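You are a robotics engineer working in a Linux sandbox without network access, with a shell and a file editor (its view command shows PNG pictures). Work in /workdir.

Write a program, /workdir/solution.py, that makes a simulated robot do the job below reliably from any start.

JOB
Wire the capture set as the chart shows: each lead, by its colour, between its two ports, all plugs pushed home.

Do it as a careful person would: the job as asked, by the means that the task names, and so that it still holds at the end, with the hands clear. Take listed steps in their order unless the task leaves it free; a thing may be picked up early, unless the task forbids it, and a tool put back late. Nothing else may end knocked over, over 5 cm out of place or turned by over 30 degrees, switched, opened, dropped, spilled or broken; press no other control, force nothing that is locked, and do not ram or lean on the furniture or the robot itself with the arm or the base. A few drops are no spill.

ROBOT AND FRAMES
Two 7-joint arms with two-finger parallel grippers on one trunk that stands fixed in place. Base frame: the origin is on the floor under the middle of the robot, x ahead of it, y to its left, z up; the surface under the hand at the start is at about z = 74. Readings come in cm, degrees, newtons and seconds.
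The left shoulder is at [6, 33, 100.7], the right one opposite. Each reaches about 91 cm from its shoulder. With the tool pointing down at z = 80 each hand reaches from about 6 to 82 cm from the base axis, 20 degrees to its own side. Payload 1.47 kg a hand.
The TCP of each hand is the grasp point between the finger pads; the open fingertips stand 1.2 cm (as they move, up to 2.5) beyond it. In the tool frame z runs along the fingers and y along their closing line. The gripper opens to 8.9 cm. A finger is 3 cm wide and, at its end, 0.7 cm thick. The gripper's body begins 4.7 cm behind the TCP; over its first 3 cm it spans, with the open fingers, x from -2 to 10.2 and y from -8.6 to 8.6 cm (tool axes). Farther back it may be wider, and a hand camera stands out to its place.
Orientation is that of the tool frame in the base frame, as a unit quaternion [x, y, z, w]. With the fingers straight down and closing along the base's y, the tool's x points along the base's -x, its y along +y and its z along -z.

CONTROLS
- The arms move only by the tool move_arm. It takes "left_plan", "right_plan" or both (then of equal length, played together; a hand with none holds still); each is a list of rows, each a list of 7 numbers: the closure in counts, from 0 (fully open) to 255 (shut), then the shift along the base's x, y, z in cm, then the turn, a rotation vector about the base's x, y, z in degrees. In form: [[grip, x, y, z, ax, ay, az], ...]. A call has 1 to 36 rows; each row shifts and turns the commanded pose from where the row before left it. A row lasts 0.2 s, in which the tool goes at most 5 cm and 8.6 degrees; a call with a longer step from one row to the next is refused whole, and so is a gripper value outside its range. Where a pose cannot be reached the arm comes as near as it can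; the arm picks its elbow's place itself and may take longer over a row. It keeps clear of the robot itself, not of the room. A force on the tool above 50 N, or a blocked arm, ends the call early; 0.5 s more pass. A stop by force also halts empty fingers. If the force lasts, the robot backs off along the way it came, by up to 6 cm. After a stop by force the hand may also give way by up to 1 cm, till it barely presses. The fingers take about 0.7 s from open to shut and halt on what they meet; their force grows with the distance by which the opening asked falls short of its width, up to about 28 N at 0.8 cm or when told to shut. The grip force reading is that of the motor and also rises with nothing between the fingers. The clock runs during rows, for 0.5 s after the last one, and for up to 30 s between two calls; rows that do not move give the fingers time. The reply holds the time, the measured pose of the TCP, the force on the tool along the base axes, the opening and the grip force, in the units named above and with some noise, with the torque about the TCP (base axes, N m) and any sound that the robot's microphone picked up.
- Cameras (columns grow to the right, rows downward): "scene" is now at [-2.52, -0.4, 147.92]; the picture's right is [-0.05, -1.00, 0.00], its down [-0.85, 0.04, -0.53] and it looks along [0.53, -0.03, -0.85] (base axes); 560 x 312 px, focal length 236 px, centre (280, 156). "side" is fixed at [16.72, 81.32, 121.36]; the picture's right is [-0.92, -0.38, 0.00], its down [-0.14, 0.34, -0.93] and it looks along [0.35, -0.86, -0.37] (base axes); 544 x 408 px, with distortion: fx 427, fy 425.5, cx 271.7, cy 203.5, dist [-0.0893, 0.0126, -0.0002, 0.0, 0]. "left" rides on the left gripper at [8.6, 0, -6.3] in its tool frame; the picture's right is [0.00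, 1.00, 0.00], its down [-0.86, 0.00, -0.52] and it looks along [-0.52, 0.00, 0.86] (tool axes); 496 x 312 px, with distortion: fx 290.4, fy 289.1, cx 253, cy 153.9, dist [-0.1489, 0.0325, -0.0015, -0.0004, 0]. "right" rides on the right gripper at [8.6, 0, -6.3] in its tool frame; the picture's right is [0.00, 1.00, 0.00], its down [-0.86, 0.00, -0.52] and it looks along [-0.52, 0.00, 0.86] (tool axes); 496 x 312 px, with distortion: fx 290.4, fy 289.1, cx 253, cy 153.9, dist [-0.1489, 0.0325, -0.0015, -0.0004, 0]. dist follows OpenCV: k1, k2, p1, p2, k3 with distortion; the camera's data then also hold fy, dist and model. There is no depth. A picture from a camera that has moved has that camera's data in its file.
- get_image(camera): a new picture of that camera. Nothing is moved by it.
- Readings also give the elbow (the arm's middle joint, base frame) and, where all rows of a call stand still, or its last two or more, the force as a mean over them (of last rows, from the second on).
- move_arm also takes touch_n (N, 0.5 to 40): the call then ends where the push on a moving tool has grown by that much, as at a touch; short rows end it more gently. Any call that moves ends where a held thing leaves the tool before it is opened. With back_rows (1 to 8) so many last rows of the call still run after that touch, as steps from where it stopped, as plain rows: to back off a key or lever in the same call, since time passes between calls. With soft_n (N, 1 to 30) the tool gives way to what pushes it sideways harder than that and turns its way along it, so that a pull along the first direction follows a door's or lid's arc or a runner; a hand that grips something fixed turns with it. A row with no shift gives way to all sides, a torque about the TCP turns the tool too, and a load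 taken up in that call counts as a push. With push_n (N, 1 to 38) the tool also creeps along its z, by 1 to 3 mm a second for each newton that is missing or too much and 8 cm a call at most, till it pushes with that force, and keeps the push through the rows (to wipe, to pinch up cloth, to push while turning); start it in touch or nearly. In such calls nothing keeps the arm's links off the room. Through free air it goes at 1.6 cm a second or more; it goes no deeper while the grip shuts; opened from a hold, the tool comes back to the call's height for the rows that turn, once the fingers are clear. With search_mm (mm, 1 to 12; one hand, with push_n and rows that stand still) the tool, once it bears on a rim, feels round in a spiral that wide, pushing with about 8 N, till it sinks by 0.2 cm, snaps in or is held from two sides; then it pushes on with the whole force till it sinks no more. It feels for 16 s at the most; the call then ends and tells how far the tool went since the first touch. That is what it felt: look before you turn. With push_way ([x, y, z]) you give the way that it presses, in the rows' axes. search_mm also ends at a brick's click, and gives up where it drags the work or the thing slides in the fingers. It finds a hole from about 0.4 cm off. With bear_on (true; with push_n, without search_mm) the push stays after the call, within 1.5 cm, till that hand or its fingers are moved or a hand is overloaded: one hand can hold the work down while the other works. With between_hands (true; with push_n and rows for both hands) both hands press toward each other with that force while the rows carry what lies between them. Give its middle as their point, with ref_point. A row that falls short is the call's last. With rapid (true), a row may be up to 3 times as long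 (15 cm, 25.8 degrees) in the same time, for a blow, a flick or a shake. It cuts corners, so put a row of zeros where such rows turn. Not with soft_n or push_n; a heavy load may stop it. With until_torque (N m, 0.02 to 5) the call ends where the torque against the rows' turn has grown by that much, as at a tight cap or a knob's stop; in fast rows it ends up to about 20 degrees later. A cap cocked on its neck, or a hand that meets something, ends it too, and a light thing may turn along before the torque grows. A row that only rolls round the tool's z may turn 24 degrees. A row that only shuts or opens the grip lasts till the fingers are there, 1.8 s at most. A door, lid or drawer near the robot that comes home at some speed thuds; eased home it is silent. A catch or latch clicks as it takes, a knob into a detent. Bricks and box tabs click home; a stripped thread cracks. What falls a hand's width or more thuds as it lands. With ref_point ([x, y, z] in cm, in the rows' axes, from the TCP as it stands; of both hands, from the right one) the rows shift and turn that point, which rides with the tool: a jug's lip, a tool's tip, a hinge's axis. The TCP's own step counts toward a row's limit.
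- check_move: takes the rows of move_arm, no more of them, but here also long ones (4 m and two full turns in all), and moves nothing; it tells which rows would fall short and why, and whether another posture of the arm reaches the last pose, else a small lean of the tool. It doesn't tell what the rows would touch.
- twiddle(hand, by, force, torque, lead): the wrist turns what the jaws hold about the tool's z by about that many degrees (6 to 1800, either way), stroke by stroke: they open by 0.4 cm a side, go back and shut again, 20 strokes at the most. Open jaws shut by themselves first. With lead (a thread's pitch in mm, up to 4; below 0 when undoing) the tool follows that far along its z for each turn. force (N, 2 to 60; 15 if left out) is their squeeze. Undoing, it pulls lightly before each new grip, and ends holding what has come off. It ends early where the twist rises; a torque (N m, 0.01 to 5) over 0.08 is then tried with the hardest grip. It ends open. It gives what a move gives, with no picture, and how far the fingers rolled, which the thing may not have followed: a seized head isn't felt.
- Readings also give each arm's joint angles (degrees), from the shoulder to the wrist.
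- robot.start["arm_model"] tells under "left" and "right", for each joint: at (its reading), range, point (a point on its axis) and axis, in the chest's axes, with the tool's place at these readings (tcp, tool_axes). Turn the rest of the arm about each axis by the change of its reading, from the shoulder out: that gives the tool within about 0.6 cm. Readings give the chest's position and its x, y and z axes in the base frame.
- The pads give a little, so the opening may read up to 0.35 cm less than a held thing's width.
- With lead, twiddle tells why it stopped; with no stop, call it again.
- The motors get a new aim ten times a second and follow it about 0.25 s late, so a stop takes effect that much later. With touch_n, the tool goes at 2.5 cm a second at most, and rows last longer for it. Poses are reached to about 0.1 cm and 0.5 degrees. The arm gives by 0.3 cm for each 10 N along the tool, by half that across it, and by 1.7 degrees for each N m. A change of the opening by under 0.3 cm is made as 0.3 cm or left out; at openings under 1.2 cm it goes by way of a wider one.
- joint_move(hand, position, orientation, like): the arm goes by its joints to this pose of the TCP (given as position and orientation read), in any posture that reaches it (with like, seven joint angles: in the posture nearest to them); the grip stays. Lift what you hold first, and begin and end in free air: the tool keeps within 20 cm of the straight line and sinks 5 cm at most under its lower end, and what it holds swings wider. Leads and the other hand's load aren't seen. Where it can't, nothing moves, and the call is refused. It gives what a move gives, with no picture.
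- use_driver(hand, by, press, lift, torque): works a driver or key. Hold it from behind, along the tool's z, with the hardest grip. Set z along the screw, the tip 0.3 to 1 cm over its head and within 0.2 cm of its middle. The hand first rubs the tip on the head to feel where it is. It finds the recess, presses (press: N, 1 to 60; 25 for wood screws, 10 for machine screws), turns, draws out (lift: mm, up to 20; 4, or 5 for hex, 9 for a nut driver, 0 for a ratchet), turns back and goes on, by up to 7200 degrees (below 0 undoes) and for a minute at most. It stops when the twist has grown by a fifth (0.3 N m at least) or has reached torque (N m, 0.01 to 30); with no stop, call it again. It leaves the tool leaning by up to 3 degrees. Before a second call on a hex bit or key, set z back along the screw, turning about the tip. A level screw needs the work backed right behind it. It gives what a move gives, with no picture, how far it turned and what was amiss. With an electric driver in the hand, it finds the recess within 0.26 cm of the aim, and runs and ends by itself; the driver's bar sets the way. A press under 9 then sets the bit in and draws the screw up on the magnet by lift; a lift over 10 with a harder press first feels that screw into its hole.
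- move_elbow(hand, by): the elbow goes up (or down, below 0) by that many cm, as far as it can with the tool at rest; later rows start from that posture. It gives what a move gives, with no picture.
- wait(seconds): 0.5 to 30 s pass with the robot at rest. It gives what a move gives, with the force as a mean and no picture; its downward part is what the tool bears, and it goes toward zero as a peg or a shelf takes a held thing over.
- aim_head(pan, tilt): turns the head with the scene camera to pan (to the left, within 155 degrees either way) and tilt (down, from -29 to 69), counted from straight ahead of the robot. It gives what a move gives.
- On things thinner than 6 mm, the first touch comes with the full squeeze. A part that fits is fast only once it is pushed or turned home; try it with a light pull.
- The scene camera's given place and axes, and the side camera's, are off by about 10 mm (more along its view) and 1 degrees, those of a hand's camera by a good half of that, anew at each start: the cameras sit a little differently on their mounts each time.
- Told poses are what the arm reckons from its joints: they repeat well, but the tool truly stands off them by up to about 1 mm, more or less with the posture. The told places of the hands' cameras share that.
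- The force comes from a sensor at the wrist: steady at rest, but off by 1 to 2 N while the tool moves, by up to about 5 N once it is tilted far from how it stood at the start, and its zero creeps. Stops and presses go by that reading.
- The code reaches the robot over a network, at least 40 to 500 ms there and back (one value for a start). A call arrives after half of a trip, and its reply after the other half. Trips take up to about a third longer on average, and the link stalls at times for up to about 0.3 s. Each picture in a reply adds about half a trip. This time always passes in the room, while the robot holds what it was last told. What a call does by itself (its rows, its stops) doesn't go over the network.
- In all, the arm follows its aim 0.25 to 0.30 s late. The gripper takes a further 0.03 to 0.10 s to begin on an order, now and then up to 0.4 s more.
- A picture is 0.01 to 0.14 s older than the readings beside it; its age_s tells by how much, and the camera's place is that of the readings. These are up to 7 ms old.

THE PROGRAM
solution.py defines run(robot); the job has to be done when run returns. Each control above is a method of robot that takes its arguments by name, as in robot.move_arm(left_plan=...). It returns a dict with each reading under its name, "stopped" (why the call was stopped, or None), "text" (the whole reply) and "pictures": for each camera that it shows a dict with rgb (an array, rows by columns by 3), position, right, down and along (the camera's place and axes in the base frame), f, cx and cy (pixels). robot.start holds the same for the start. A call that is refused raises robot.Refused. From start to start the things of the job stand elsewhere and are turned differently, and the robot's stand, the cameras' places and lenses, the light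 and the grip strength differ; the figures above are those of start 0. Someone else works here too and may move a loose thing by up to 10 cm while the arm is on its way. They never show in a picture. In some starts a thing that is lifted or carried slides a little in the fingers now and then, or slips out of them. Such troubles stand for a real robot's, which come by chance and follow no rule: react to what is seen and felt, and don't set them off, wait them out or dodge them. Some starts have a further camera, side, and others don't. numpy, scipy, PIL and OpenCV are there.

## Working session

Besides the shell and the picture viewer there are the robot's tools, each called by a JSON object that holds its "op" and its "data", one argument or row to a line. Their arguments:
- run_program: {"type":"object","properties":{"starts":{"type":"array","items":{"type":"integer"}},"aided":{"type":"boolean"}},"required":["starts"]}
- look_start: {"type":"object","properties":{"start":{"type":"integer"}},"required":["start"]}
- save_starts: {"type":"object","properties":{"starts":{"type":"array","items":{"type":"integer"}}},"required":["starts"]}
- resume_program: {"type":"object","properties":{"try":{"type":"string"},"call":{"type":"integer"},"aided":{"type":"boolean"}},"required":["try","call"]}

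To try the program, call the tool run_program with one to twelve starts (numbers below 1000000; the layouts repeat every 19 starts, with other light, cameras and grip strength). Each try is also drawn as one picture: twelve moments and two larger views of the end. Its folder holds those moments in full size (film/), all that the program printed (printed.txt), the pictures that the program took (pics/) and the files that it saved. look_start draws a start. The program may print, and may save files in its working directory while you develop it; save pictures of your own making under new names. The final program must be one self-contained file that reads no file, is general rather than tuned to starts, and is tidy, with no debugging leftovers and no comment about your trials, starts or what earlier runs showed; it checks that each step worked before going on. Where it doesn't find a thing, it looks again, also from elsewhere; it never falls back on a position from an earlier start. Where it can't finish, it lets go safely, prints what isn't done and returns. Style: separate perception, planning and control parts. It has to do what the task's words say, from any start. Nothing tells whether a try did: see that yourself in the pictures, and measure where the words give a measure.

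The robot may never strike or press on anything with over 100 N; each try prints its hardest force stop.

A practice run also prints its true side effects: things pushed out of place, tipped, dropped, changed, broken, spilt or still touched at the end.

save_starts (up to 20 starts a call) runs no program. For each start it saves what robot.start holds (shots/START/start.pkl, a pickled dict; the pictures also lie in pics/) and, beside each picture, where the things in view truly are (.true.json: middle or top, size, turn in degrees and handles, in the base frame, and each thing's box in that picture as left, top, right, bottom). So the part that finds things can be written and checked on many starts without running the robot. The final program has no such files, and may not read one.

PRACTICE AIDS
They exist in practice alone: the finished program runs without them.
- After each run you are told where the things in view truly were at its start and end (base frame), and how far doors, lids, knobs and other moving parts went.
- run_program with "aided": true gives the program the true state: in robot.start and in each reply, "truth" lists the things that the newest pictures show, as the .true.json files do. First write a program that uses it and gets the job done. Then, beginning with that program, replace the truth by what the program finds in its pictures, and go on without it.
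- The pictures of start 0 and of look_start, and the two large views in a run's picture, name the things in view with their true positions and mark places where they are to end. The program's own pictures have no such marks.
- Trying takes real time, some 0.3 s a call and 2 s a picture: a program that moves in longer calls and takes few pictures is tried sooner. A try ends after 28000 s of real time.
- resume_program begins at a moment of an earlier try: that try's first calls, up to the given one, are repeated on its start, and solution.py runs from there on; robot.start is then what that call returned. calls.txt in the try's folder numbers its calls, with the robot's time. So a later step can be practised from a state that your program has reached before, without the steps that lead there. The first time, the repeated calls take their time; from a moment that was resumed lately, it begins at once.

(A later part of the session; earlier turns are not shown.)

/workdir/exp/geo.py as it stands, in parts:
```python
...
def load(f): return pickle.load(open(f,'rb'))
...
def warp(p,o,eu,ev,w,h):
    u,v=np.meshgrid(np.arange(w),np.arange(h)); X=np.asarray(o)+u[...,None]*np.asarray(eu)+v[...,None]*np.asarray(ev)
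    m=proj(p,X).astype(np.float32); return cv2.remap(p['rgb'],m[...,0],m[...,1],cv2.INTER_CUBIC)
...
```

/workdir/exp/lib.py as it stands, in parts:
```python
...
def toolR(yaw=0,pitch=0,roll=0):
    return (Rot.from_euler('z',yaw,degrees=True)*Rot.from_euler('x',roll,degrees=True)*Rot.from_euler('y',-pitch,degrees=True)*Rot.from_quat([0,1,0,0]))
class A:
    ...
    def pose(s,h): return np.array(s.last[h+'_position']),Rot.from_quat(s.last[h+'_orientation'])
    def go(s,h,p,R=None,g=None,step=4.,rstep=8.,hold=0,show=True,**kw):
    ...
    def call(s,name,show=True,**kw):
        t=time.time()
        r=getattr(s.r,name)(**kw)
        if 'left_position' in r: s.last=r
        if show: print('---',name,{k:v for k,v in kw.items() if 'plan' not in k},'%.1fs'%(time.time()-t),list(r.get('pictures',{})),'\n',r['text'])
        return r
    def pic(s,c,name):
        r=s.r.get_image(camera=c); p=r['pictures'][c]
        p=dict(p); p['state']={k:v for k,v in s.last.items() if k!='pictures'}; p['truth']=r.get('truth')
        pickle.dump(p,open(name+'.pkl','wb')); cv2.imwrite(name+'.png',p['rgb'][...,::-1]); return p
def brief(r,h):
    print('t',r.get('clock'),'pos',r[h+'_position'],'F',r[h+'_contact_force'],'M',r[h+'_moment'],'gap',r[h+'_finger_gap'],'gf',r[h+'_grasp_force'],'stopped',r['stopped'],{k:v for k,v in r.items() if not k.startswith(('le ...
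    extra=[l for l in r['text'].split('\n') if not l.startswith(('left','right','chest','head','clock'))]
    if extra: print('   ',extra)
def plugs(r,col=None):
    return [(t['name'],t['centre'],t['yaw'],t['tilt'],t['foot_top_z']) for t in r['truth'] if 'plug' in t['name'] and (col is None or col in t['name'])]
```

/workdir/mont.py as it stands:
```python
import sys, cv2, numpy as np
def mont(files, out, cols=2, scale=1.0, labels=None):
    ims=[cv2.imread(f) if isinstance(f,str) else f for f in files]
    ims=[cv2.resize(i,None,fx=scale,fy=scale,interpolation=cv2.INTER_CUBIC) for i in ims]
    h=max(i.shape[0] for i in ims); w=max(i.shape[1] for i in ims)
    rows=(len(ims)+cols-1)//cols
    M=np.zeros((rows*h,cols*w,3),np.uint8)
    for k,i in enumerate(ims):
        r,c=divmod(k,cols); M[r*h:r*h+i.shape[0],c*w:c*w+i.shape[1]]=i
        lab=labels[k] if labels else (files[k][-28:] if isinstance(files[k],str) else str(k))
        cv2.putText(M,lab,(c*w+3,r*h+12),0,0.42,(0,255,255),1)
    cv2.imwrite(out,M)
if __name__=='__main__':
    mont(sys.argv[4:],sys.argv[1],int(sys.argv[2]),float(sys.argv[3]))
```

```bash
cd /workdir; head -8 runs/004_start0/printed.txt | cut -c1-200; python3 mont.py v/a.png 3 1.3 $(find runs/004_start0 -name '[abc][0-9].png' | sort)
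```

```text
t 6.1 pos [41.87, -8.98, 76.91] F [-0.3, 0.0, -0.3] M [0.0, -0.06, -0.01] gap 3.67 gf 0.0 stopped None {}
t 7.6 pos [41.77, -8.84, 76.91] F [-0.3, -0.2, -0.2] M [0.03, -0.05, 0.0] gap 2.12 gf 28.6 stopped None {}
t 9.7 pos [41.87, -8.9, 81.03] F [-0.3, -0.3, -0.4] M [0.04, -0.04, 0.0] gap 2.12 gf 27.5 stopped None {}
[('blue plug', [43.1, -8.8, 78.7], -86.0, 90, [78.1, 79.3]), ('blue plug', [43.4, -13.5, 74.6], -86.0, 90, [74.0, 75.2])]
t 14.0 pos [46.94, 13.07, 81.05] F [-0.2, -0.3, -0.2] M [0.04, -0.04, 0.01] gap 2.12 gf 27.4 stopped None {}
[('blue plug', [48.2, 13.0, 78.8], -90.0, 90, [78.1, 79.4]), ('blue plug', [43.5, -12.3, 74.6], -153.0, 90, [74.0, 75.2])]
t 16.1 pos [50.98, 12.95, 79.35] F [-0.7, 0.2, -0.4] M [-0.03, -0.12, -0.01] gap 2.12 gf 28.0 stopped None {}
[('blue plug', [52.2, 13.0, 77.1], -90.0, 90, [76.4, 77.7]), ('blue plug', [43.3, -11.6, 74.6], -158.0, 90, [74.0, 75.2])]
```

View /workdir/v/a.png

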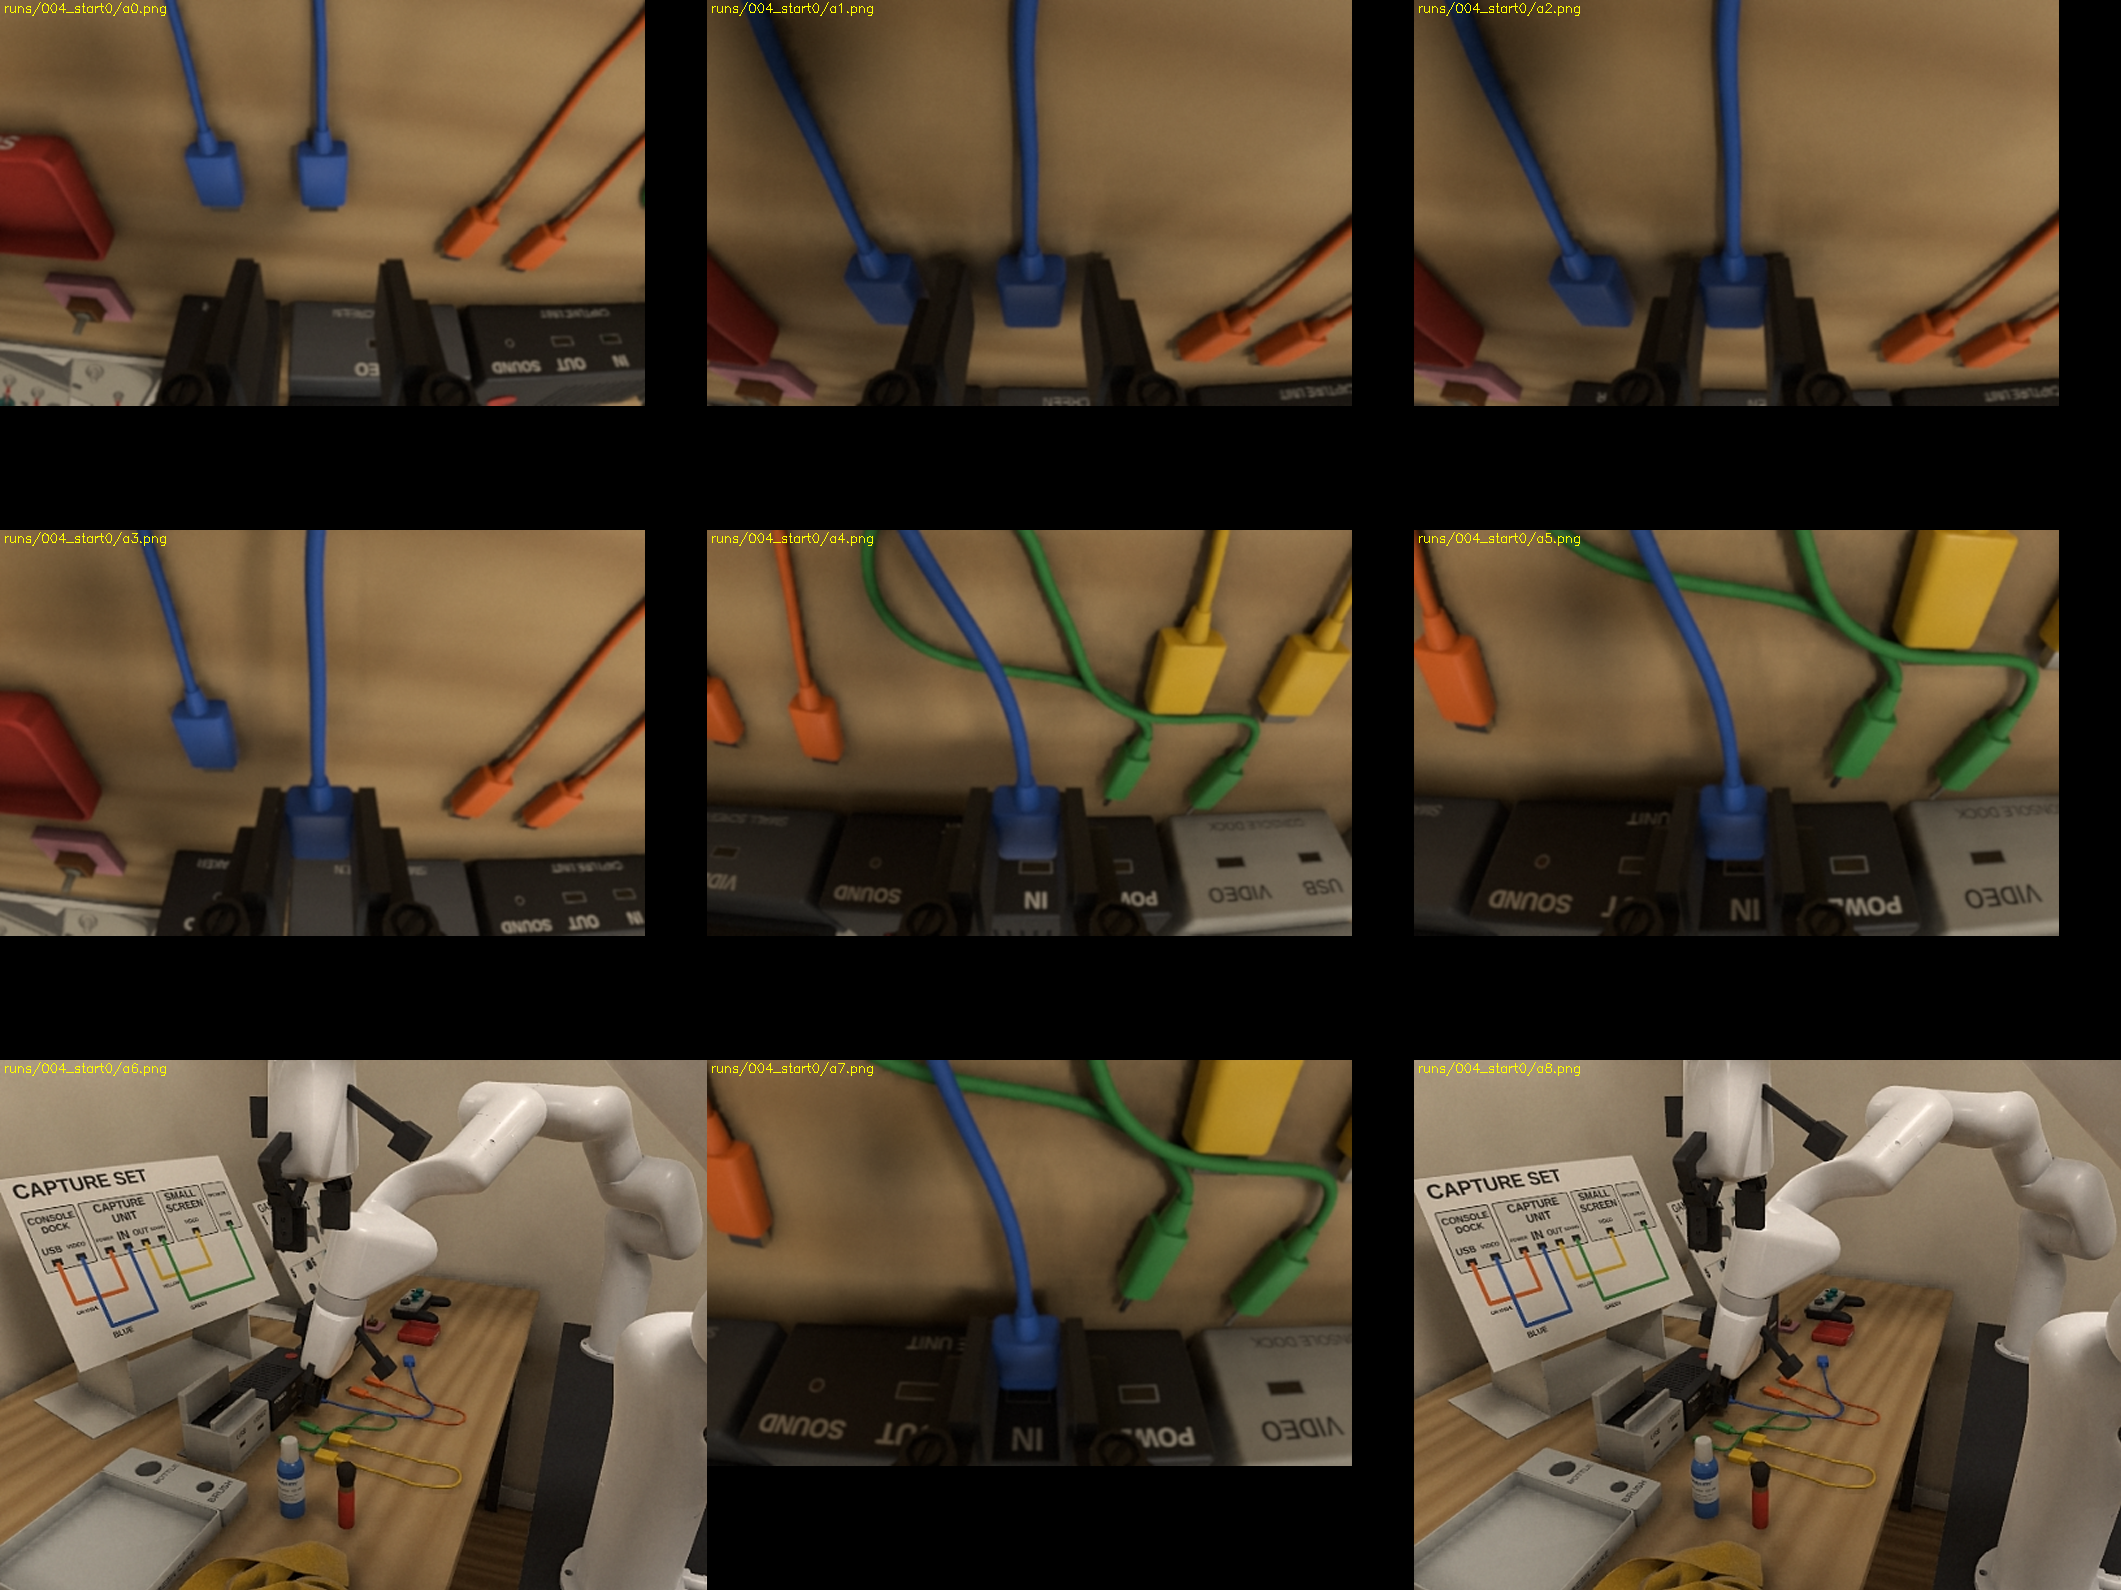

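```bash
cd /workdir; cat runs/004_start0/calls.txt | head -18 | tr '\n' ';'; cat exp/lib.py > solution.py; cat >> solution.py <<'E'
def run(robot):
    a=A(robot); h='right'; a.g[h]=255
    brief(a.last,h)
    r=a.call('move_arm',right_plan=[[255,0,0,0,0,0,0]]*3,push_n=15,push_way=[1,0,0],search_mm=6,show=False); brief(r,h)
    print(plugs(a.pic(h,'a0'),'blue'))
    r=a.call('wait',seconds=0.5,show=False); brief(r,h)
    r=a.call('move_arm',right_plan=[[255,0,0,0,0,0,0]]*8,push_n=25,push_way=[1,0,0],show=False); brief(r,h)
    print(plugs(a.pic(h,'a1'),'blue'))
    r=a.call('wait',seconds=0.5,show=False); brief(r,h)
    for i in range(8):
        r=a.call('move_arm',right_plan=[[255,-0.2,0,0,0,0,0]]+[[255,0,0,0,0,0,0]]*2,show=False); brief(r,h)
    print(plugs(a.pic(h,'a2'),'blue'))
E
```

```text
1 1.4 s move_arm;2 3.8 s move_arm;3 3.9 s get_image;4 6.1 s move_arm;5 6.2 s get_image;6 7.6 s move_arm;7 7.7 s get_image;8 9.7 s move_arm;9 9.8 s get_image;10 14.0 s move_arm;11 14.1 s get_image;12 16.1 s move_arm;13 16.2 s get_image;14 16.3 s get_image;15 17.5 s move_arm;16 18.7 s move_arm;17 19.9 s move_arm;18 21.1 s move_arm;
```

{"op": "resume_program", "data": {
  "try": "004_start0",
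  "call": 15,
  "aided": true
}}

```text
start 0: the program ran to its end; ended at 37 s after 15 calls; force stops 0; side effects: cap blue lead a is still touched; picture: runs/005_start0/film.png
truly, at the start (base frame, cm): orange lead middle [36.4, 4.2, 74.3]; orange plug middle [47.9, 4.0, 74.5], turned -103.0 degrees; orange plug middle [46.8, -0.7, 74.5], turned -103.0 degrees; blue lead middle [32.0, -12.0, 74.3]; blue plug middle [43.1, -8.8, 74.6], turned -86.0 degrees; blue plug middle [43.4, -13.5, 74.6], turned -86.0 degrees; yellow lead middle [33.7, 20.9, 74.3]; yellow plug middle [45.0, 23.3, 74.6], turned -90.0 degrees; yellow plug middle [45.0, 18.5, 74.6], turned -90.0 degrees; green lead middle [43.9, 14.5, 74.5]; green plug middle [52.0, 22.0, 74.6], turned -103.0 degrees; green plug middle [51.0, 17.3, 74.6], turned -101.0 degrees; lens brush middle [37.0, 34.0, 78.4], turned -90.0 degrees; small spray bottle middle [44.0, 34.5, 79.3], turned -90.0 degrees; red scrap tray middle [45.0, -24.5, 75.0], turned -90.0 degrees; worn stick module middle [56.0, -25.0, 76.0], turned -90.0 degrees
truly, at the end (base frame, cm): orange lead middle [36.4, 4.2, 74.3]; orange plug middle [47.9, 4.0, 74.5], turned -103.0 degrees; orange plug middle [46.8, -0.7, 74.5], turned -103.0 degrees; blue lead middle [41.1, 5.1, 75.3]; blue plug middle [53.9, 13.3, 77.3], turned -90.0 degrees; blue plug middle [43.3, -11.3, 74.6], turned -162.0 degrees; yellow lead middle [33.7, 20.9, 74.3]; yellow plug middle [45.0, 23.3, 74.6], turned -90.0 degrees; yellow plug middle [45.0, 18.5, 74.6], turned -90.0 degrees; green lead middle [43.9, 14.5, 74.5]; green plug middle [52.0, 22.0, 74.6], turned -103.0 degrees; green plug middle [51.0, 17.3, 74.6], turned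 -101.0 degrees; small spray bottle middle [44.0, 34.5, 79.3], turned -90.0 degrees; lens brush middle [37.0, 34.0, 78.4], turned -90.0 degrees; caddy middle [59.5, 47.2, 75.4], turned -90.0 degrees; wiring chart middle [83.3, 10.5, 92.8], turned -103.0 degrees
2, -15.17, 33.23], [37.78, -10.32, 23.53]], 'axis': [[0.0, 0.0, 1.0], [-0.8004, 0.5995, 0.0], [-0.1808, -0.2415, 0.9534], [-0.6296, 0.7732, 0.0764], [0.7648, 0.6341, -0.1143], [-0.6383, 0.7698, -0.0003], [0.0003, -0.0001, -1.0]], 'slides': [False, False, False, False, False, False, False], 'tcp': [37.78, -10.33, 8.55], 'tool_axes': [[-1.0, -0.0005, -0.0003], [-0.0005, 1.0, -0.0001], [0.0003, -0.0001, -1.0]]}}}
t 22.5 pos [52.39, 13.31, 79.62] F [-1.1, 0.5, -0.4] M [0.0, -0.06, 0.0] gap 2.07 gf 27.5 stopped stopped in row 3 (right hand): it sank and bears again, or is held from two sides; the commanded pose is now the measured one {'the right tool went since the first touch': [0.52, 0.2, 0.3]}
    ['the right tool went since the first touch: [0.52, 0.2, 0.3]', 'stopped in row 3 (right hand): it sank and bears again, or is held from two sides; the commanded pose is now the measured one']
[('blue plug', [53.5, 13.3, 77.3], -90.0, 87, [76.6, 78.0]), ('blue plug', [43.3, -11.4, 74.6], -161.0, 90, [74.0, 75.2])]
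t 23.6 pos [52.39, 13.31, 79.62] F [-0.5, 0.3, -0.2] M [-0.03, -0.06, -0.01] gap 2.07 gf 28.0 stopped None {}
t 25.8 pos [52.84, 13.39, 79.65] F [-25.0, -10.3, 9.1] M [-0.26, 0.15, -0.3] gap 2.12 gf 28.4 stopped None {'heard': 'snap'}
    ['heard: snap']
[('blue plug', [53.9, 13.3, 77.3], -90.0, 86, [76.6, 78.0]), ('blue plug', [43.3, -11.3, 74.6], -162.0, 90, [74.0, 75.2])]
t 27.2 pos [52.84, 13.39, 79.65] F [-24.6, -10.2, 9.1] M [-0.26, 0.21, -0.3] gap 2.12 gf 27.6 stopped None {}
t 28.4 pos [52.83, 13.39, 79.64] F [-21.5, -8.8, 7.8] M [-0.21, 0.16, -0.25] gap 2.12 gf 28.0 stopped None {}
t 29.6 pos [52.83, 13.39, 79.64] F [-20.1, -8.3, 7.0] M [-0.2, 0.12, -0.24] gap 2.12 gf 27.5 stopped None {}
t 30.9 pos [52.82, 13.39, 79.63] F [-17.0, -6.8, 5.6] M [-0.2, 0.06, -0.21] gap 2.12 gf 28.1 stopped None {}
t 32.0 pos [52.82, 13.38, 79.62] F [-13.3, -5.5, 4.1] M [-0.14, 0.07, -0.16] gap 2.12 gf 28.2 stopped None {}
t 33.2 pos [52.81, 13.38, 79.62] F [-9.8, -3.7, 2.7] M [-0.1, 0.01, -0.12] gap 2.12 gf 28.3 stopped None {}
t 34.5 pos [52.8, 13.37, 79.61] F [-5.9, -2.0, 1.3] M [-0.05, -0.01, -0.07] gap 2.12 gf 27.3 stopped None {}
t 35.6 pos [52.8, 13.36, 79.6] F [-2.9, -0.5, 0.0] M [-0.03, -0.03, -0.04] gap 2.12 gf 27.9 stopped None {}
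t 36.8 pos [52.79, 13.36, 79.6] F [2.2, 0.7, -1.2] M [0.0, -0.07, 0.0] gap 2.12 gf 27.9 stopped None {}
[('blue plug', [53.9, 13.3, 77.3], -90.0, 88, [76.6, 77.9]), ('blue plug', [43.3, -11.3, 74.6], -162.0, 90, [74.0, 75.2])]
```

```bash
cd /workdir; cat > exp/offs.py <<'E'
import json,glob,numpy as np
REF={'lens brush':(37,34),'red scrap tray':(45,-24.5),'worn stick module':(56,-25),'small spray bottle':(44,34.5)}
def things(s):
    T={}
    for f in glob.glob(f'/workdir/shots/{s}/pics/*.true.json'):
        for t in json.load(open(f))['things']: T[(t['name'],tuple(t['centre']))]=t
    return list(T.values())
def off(s):
    for t in things(s%19):
        if t['name'] in REF: return np.array(t['centre'][:2])-REF[t['name']]
E
cat > t1.py <<'E'
import sys; sys.path.insert(0,'exp')
from geo import *; from offs import *; from mont import mont
ims=[];ch=[]
for s in range(19):
    st=load(f'shots/{s}/start.pkl'); o=off(s); print(s,o,end='; ')
    ims.append(warp(st['pictures']['side'],[55+o[0],36+o[1],86],[0,-.09,0],[0,0,-.09],640,150)[...,::-1].copy())
    ch.append(warp(st['pictures']['side'],[88+o[0],40+o[1],112],[0,-.2,0],[-.06,0,-.19],300,200)[...,::-1].copy())
mont(ims,'v/a.png',3,1,[str(i) for i in range(19)])
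mont(ch,'v/b.png',5,1,[str(i) for i in range(19)])
E
python3 t1.py
cat exp/lib.py > solution.py; cat >> solution.py <<'E'
def run(robot):
    a=A(robot)
    def chk(h,p,R):
        p0,R0=a.pose(h)
        r=robot.check_move(**{h+'_plan':[[0,*map(float,np.array(p)-p0),*map(float,(R*R0.inv()).as_rotvec(degrees=True))]]})
        print(h,p,{k:v for k,v in r.items() if k not in('truth','pictures','text')})
    a.go('left',[30,55,110],toolR(),show=False)
    a.go('right',[45,-15,90],toolR(0,15),show=False)
    for p in ([57,15,79.6],[57,20,79.6],[57,25,79.6],[52,25,79.6],[52,30,79.6],[47,30,79.6],[47,35,79.6],[25,-35,77],[20,-35,77],[25,0,77]): chk('right',p,toolR(0,15))
    for y in (90,150,-90,-150): chk('right',[35,-10,77],toolR(y,15))
    a.go('right',[30,-55,110],toolR(),show=False)
    a.go('left',[45,15,90],toolR(0,15),show=False)
    for p in ([57,-15,79.6],[57,-20,79.6],[57,-25,79.6]): chk('left',p,toolR(0,15))
    for y in (90,150,-90,-150): chk('left',[35,10,77],toolR(y,15))
    print(a.last['text'])
E
```

```text
0 [0. 0.]; 1 [0. 0.]; 2 [ -5. -10.]; 3 [-5. -5.]; 4 [-5.  5.]; 5 [-5.  5.]; 6 [  0. -10.]; 7 [5. 5.]; 8 [ -5. -10.]; 9 [0. 0.]; 10 [ -5. -10.]; 11 [  5. -15.]; 12 [-5.  0.]; 13 [  0. -10.]; 14 [-5. -5.]; 15 [0. 0.]; 16 [ 0. -5.]; 17 [  5. -10.]; 18 [5. 0.]; 
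```

{"op": "run_program", "data": {
  "starts": [0],
  "aided": true
}}

```text
start 0: the program ran to its end; ended at 13 s after 25 calls; force stops 0; side effects: none; picture: runs/006_start0/film.png
truly, at the start (base frame, cm): orange lead middle [36.4, 4.2, 74.3]; orange plug middle [47.9, 4.0, 74.5], turned -103.0 degrees; orange plug middle [46.8, -0.7, 74.5], turned -103.0 degrees; blue lead middle [32.0, -12.0, 74.3]; blue plug middle [43.1, -8.8, 74.6], turned -86.0 degrees; blue plug middle [43.4, -13.5, 74.6], turned -86.0 degrees; yellow lead middle [33.7, 20.9, 74.3]; yellow plug middle [45.0, 23.3, 74.6], turned -90.0 degrees; yellow plug middle [45.0, 18.5, 74.6], turned -90.0 degrees; green lead middle [43.9, 14.5, 74.5]; green plug middle [52.0, 22.0, 74.6], turned -103.0 degrees; green plug middle [51.0, 17.3, 74.6], turned -101.0 degrees; lens brush middle [37.0, 34.0, 78.4], turned -90.0 degrees; small spray bottle middle [44.0, 34.5, 79.3], turned -90.0 degrees; red scrap tray middle [45.0, -24.5, 75.0], turned -90.0 degrees; worn stick module middle [56.0, -25.0, 76.0], turned -90.0 degrees
truly, at the end (base frame, cm): orange lead middle [36.4, 4.2, 74.3]; orange plug middle [47.9, 4.0, 74.5], turned -103.0 degrees; orange plug middle [46.8, -0.7, 74.5], turned -103.0 degrees; blue lead middle [32.0, -12.0, 74.3]; blue plug middle [43.1, -8.8, 74.6], turned -86.0 degrees; blue plug middle [43.4, -13.5, 74.6], turned -86.0 degrees; yellow lead middle [33.7, 20.9, 74.3]; yellow plug middle [45.0, 23.3, 74.6], turned -90.0 degrees; yellow plug middle [45.0, 18.5, 74.6], turned -90.0 degrees; green lead middle [43.9, 14.5, 74.5]; green plug middle [52.0, 22.0, 74.6], turned -103.0 degrees; green plug middle [51.0, 17.3, 74.6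], turned -101.0 degrees; small spray bottle middle [44.0, 34.5, 79.3], turned -90.0 degrees; lens brush middle [37.0, 34.0, 78.4], turned -90.0 degrees; caddy middle [59.5, 47.2, 75.4], turned -90.0 degrees; wiring chart middle [83.3, 10.5, 92.8], turned -103.0 degrees
ort by 12.0 cm and 0.0 degrees; no clear posture reaches the last pose from here)'}
right [25, 0, 77] {'stopped': None, 'every row is in reach': ''}
right [35, -10, 77] {'stopped': None, 'right hand would fall short': 'row 1 (row 1: joint 7 at its end (1 is at the shoulder); short by 2.0 cm and 10.0 degrees; another posture of the arm reaches the last pose)'}
right [35, -10, 77] {'stopped': None, 'right hand would fall short': 'row 1 (row 1: joint 7 at its end (1 is at the shoulder); short by 8.6 cm and 76.0 degrees; another posture of the arm reaches the last pose)'}
right [35, -10, 77] {'stopped': None, 'every row is in reach': ''}
right [35, -10, 77] {'stopped': None, 'every row is in reach': ''}
left [57, -15, 79.6] {'stopped': None, 'every row is in reach': ''}
left [57, -20, 79.6] {'stopped': None, 'every row is in reach': ''}
left [57, -25, 79.6] {'stopped': None, 'left hand would fall short': 'row 1 (row 1: the arm is stretched; short by 0.9 cm and 0.0 degrees; no clear posture reaches the last pose from here; it does with the tool turned by [-10.0, -11.0, -3.0] degrees about the base axes)'}
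left [35, 10, 77] {'stopped': None, 'every row is in reach': ''}
left [35, 10, 77] {'stopped': None, 'every row is in reach': ''}
left [35, 10, 77] {'stopped': None, 'left hand would fall short': 'row 1 (row 1: joint 7 at its end (1 is at the shoulder); short by 2.0 cm and 11.0 degrees; another posture of the arm reaches the last pose)'}
left [35, 10, 77] {'stopped': None, 'left hand would fall short': 'row 1 (row 1: joint 7 at its end (1 is at the shoulder); short by 8.6 cm and 76.0 degrees; another posture of the arm reaches the last pose)'}
clock: 12.8
left_position: [44.92, 15.02, 89.91]
left_orientation: [-0.003, 0.992, 0.001, 0.13]
left_contact_force: [0.2, 0.0, 0.0]
left_moment: [0.0, 0.01, 0.0]
left_finger_gap: 8.87
left_grasp_force: 0.0
left_joint angles: [105.0, -37.5, -72.8, 139.9, -57.9, 54.3, -111.0]
left_elbow: [15.21, 47.8, 124.89]
right_position: [30.23, -53.81, 109.28]
right_orientation: [-0.002, 1.0, 0.002, 0.011]
right_contact_force: [0.1, 0.0, 0.2]
right_moment: [0.0, 0.02, 0.0]
right_finger_gap: 8.87
right_grasp_force: 0.1
right_joint angles: [51.3, -68.8, -43.4, 120.1, -44.4, 112.5, -169.4]
right_elbow: [-7.4, -55.51, 114.9]
left joints allow a turn about the tool's z of: [70.0, -310.0]
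chest position: [-0.01, 0.01, 100.71]
chest axes: [[1.0, 0.0, 0.0], [0.0, 1.0, -0.0001], [0.0, 0.0001, 1.0]]
head pan, tilt: [-3.0, 57.9]
stops so far: 1
```

View /workdir/v/a.png

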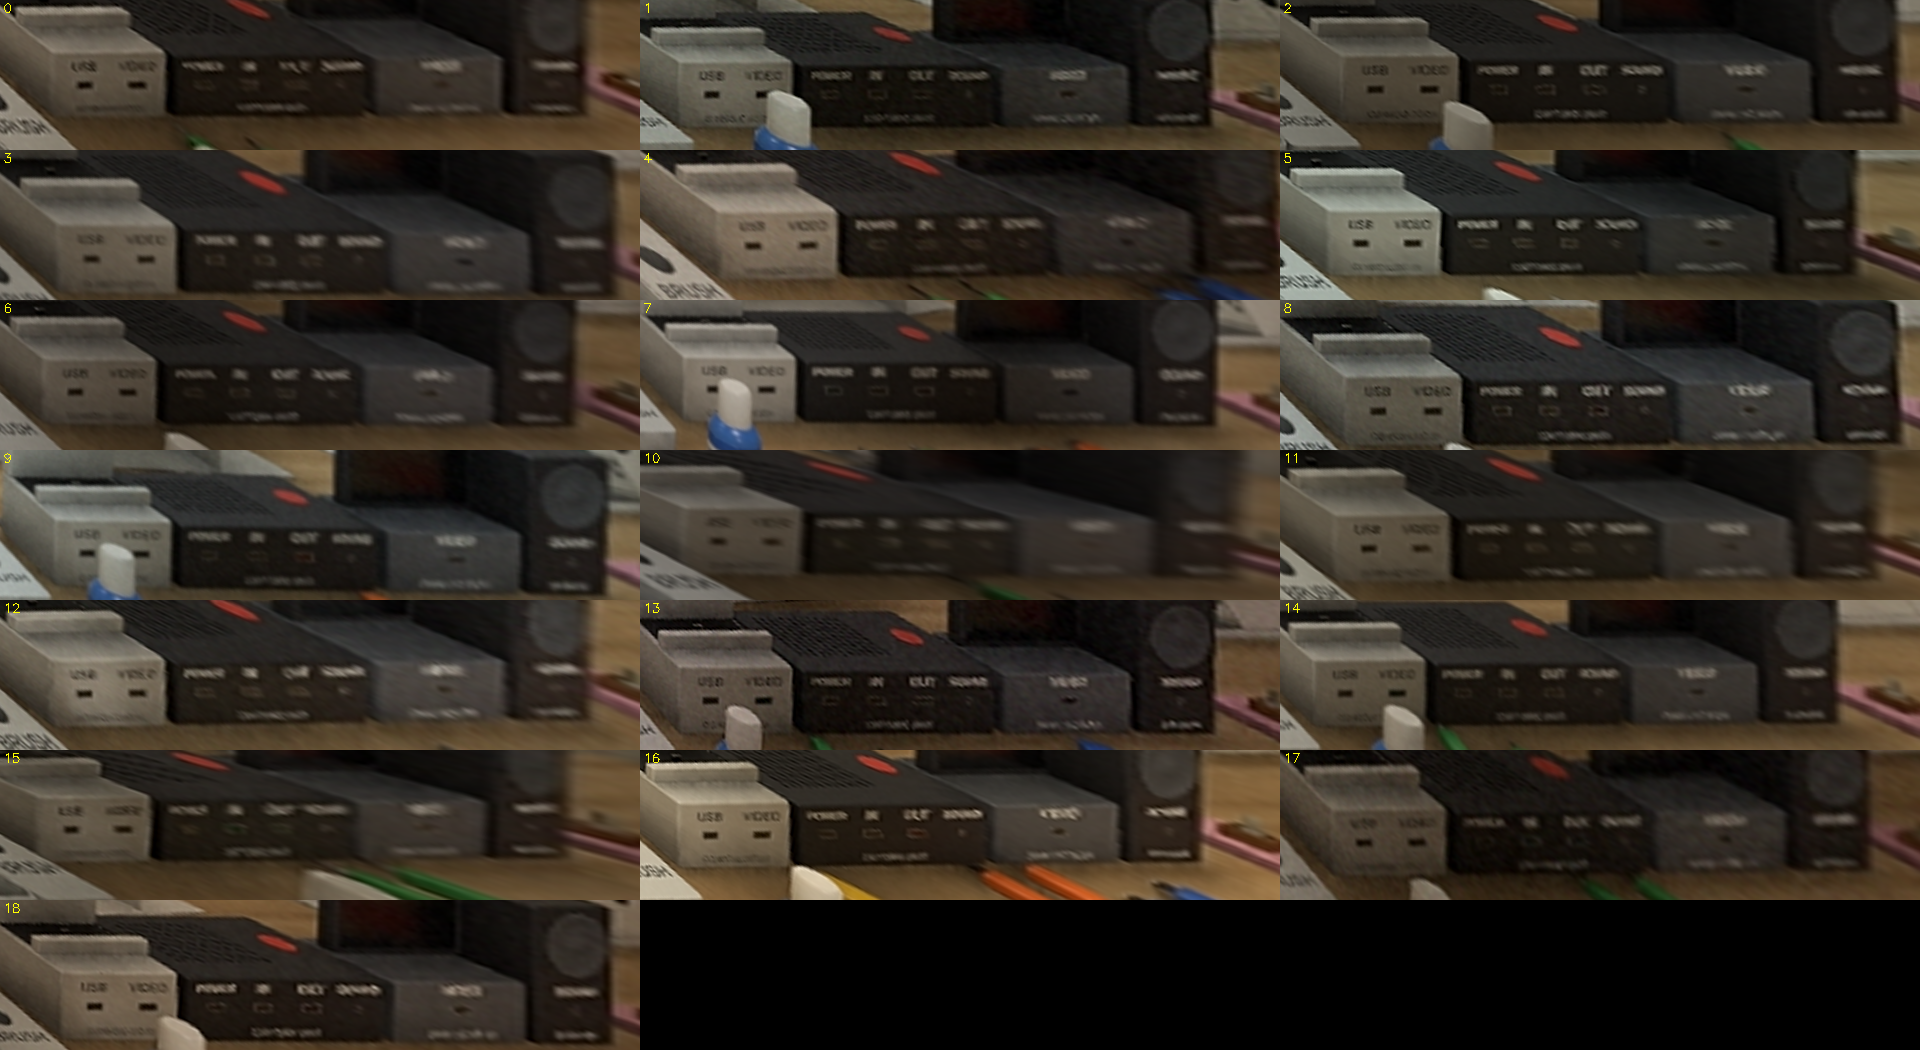

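View /workdir/v/b.png

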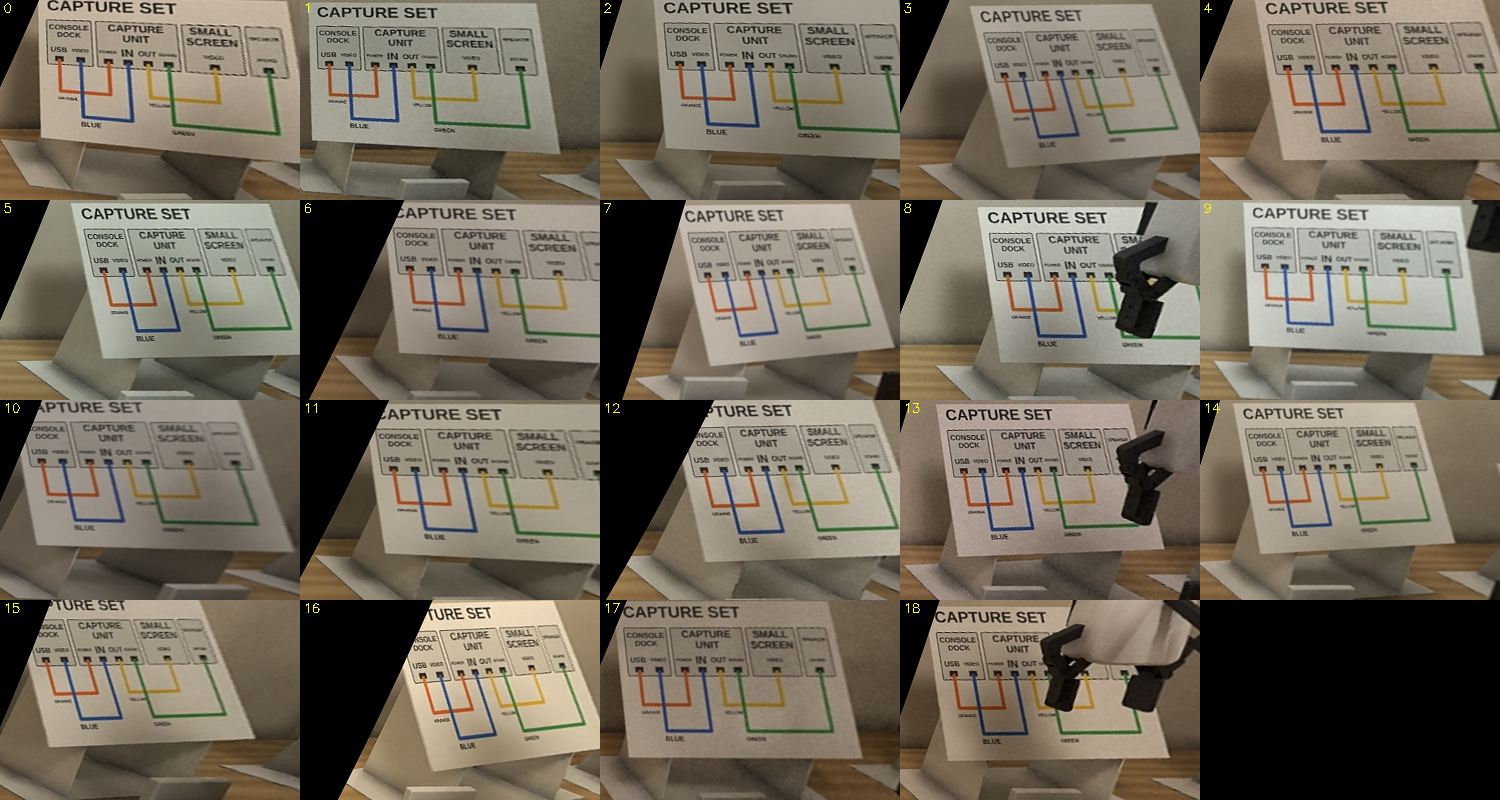

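```bash
cd /workdir; head -12 runs/006_start0/printed.txt | cut -c1-260; cat runs/006_start0/calls.txt | tr '\n' ';'; python3 - <<'E'
import pickle
for s in range(19):
    st=pickle.load(open(f'shots/{s}/start.pkl','rb'))
    print(s,st['left_joint angles'],st['left_elbow'],st['right_joint angles'],st['right_elbow'])
E
```

```text
right [57, 15, 79.6] {'stopped': None, 'every row is in reach': ''}
right [57, 20, 79.6] {'stopped': None, 'every row is in reach': ''}
right [57, 25, 79.6] {'stopped': None, 'right hand would fall short': 'row 1 (row 1: the arm is stretched; short by 0.8 cm and 0.0 degrees; no clear posture reaches the last pose from here; it does with the tool turned by [10.0, -11.0, 3.0] degrees about the b
right [52, 25, 79.6] {'stopped': None, 'every row is in reach': ''}
right [52, 30, 79.6] {'stopped': None, 'right hand would fall short': 'row 1 (row 1: the arm is stretched; short by 2.2 cm and 0.0 degrees; no clear posture reaches the last pose from here; it does with the tool turned by [29.0, 0.0, 8.0] degrees about the bas
right [47, 30, 79.6] {'stopped': None, 'every row is in reach': ''}
right [47, 35, 79.6] {'stopped': None, 'right hand would fall short': 'row 1 (row 1: the arm is stretched; short by 4.3 cm and 0.0 degrees; no clear posture reaches the last pose from here; it does with the tool turned by [29.0, 0.0, 8.0] degrees about the bas
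right [25, -35, 77] {'stopped': None, 'right hand would fall short': "row 1 (row 1: the arm would meet the robot's body; short by 7.8 cm and 0.0 degrees; no clear posture reaches the last pose from here; it does with the tool turned by [-10.0, 11.0, -3.0] degr
right [20, -35, 77] {'stopped': None, 'right hand would fall short': 'row 1 (row 1: joint 4 at its end (1 is at the shoulder); short by 12.0 cm and 0.0 degrees; no clear posture reaches the last pose from here)'}
right [25, 0, 77] {'stopped': None, 'every row is in reach': ''}
right [35, -10, 77] {'stopped': None, 'right hand would fall short': 'row 1 (row 1: joint 7 at its end (1 is at the shoulder); short by 2.0 cm and 10.0 degrees; another posture of the arm reaches the last pose)'}
right [35, -10, 77] {'stopped': None, 'right hand would fall short': 'row 1 (row 1: joint 7 at its end (1 is at the shoulder); short by 8.6 cm and 76.0 degrees; another posture of the arm reaches the last pose)'}
1 3.2 s move_arm;2 5.0 s move_arm;3 5.1 s check_move;4 5.1 s check_move;5 5.2 s check_move;6 5.2 s check_move;7 5.3 s check_move;8 5.4 s check_move;9 5.4 s check_move;10 5.5 s check_move;11 5.5 s check_move;12 5.6 s check_move;13 5.7 s check_move;14 5.7 s check_move;15 5.8 s check_move;16 5.9 s check_move;17 9.9 s move_arm;18 12.8 s move_arm;19 12.9 s check_move;20 13.0 s check_move;21 13.0 s check_move;22 13.1 s check_move;23 13.2 s check_move;24 13.2 s check_move;25 13.3 s check_move;0 [78.3, -34.8, -44.1, 118.9, -23.4, 87.8, -139.3] [6.79, 47.11, 126.9] [53.2, -17.6, -14.7, 113.6, -4.4, 83.4, -140.4] [4.67, -37.0, 130.2]
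1 [34.9, -28.4, -16.1, 124.6, -7.6, 82.9, -158.4] [-0.99, 39.6, 128.91] [83.3, -16.8, -51.0, 119.6, -13.7, 71.6, -142.2] [9.53, -38.8, 129.71]
2 [60.7, -22.2, -21.5, 114.2, -8.0, 86.7, -138.9] [4.5, 39.69, 129.7] [-57.1, 39.0, 83.9, 92.2, -39.0, 84.3, -150.6] [20.7, -46.01, 123.13]
3 [84.3, -37.0, -47.7, 119.1, -26.5, 88.0, -135.9] [8.4, 48.1, 126.2] [47.4, -17.5, -10.1, 117.6, -3.1, 79.8, -141.7] [4.01, -36.52, 130.19]
4 [-53.3, -40.0, 31.7, 121.2, 19.8, 94.0, 153.5] [-1.01, 19.02, 126.01] [27.4, 5.7, 10.4, 87.4, -1.0, 86.9, -142.2] [12.72, -28.49, 129.31]
5 [-58.5, -35.3, 42.8, 121.5, 23.2, 86.2, 157.0] [1.8, 19.4, 126.8] [28.5, 4.9, 9.0, 95.7, -0.8, 79.5, -142.3] [12.31, -28.6, 129.49]
6 [48.1, -10.3, -19.3, 114.6, -3.5, 75.3, -150.0] [7.01, 34.4, 130.38] [82.4, -24.7, -50.7, 123.7, -19.8, 73.5, -139.8] [8.81, -42.71, 128.69]
7 [59.8, -33.1, -32.2, 117.8, -16.9, 91.0, -148.3] [2.2, 45.01, 127.73] [36.2, -10.1, 3.3, 111.6, 0.6, 78.5, -140.6] [5.8, -32.8, 130.5]
8 [39.0, -17.4, -15.0, 122.8, -4.6, 74.1, -154.0] [3.8, 36.52, 130.21] [78.3, -34.8, -44.6, 120.4, -23.8, 86.3, -139.0] [6.91, -47.1, 126.89]
9 [63.4, -38.3, -34.2, 119.5, -20.5, 93.4, -145.9] [1.99, 47.5, 126.4] [48.1, -18.8, -11.1, 117.5, -3.6, 80.9, -141.9] [3.72, -37.1, 130.1]
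10 [27.4, -5.6, 2.3, 108.8, 0.2, 76.9, -150.2] [8.01, 31.72, 130.4] [57.6, -24.8, -19.9, 116.8, -8.2, 86.7, -140.1] [3.28, -40.61, 129.39]
11 [52.9, -9.4, -23.1, 111.9, -3.8, 76.8, -149.0] [7.6, 34.3, 130.4] [67.8, -32.1, -56.8, 121.7, -27.0, 78.6, -158.8] [5.09, -46.8, 127.0]
12 [76.1, -41.7, -42.7, 123.1, -26.7, 90.2, -138.2] [5.52, 49.98, 125.2] [37.3, -11.1, 1.5, 106.7, 0.2, 84.5, -141.1] [5.5, -33.2, 130.5]
13 [41.7, -7.7, -12.3, 112.9, -1.7, 74.6, -150.0] [7.59, 33.1, 130.4] [58.2, -25.1, -20.4, 117.9, -8.6, 85.8, -139.9] [3.4, -40.72, 129.31]
14 [51.4, -32.6, -17.2, 121.5, -9.2, 89.9, -143.2] [-0.0, 43.0, 128.12] [54.5, -19.7, -16.3, 112.5, -5.4, 86.7, -140.6] [4.19, -38.11, 129.99]
15 [71.9, -38.6, -54.2, 127.6, -31.1, 79.2, -148.8] [5.1, 49.4, 125.5] [55.9, -11.2, -26.3, 112.9, -5.0, 77.1, -148.7] [7.3, -35.21, 130.4]
16 [37.0, -22.6, -15.2, 119.8, -5.8, 82.1, -156.3] [1.59, 38.0, 129.7] [59.2, -23.1, -20.8, 116.8, -8.0, 84.9, -139.3] [4.09, -39.91, 129.6]
17 [77.2, -15.4, -45.9, 119.3, -11.5, 71.8, -144.0] [8.69, 38.0, 129.89] [93.2, -46.8, -59.3, 125.0, -39.0, 84.9, -131.8] [11.61, -52.19, 122.7]
18 [115.2, -44.2, -86.5, 94.7, -44.1, 89.0, -148.9] [19.39, 49.01, 121.9] [38.0, -10.8, 1.4, 114.0, 0.2, 76.6, -140.6] [5.69, -33.09, 130.5]
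```

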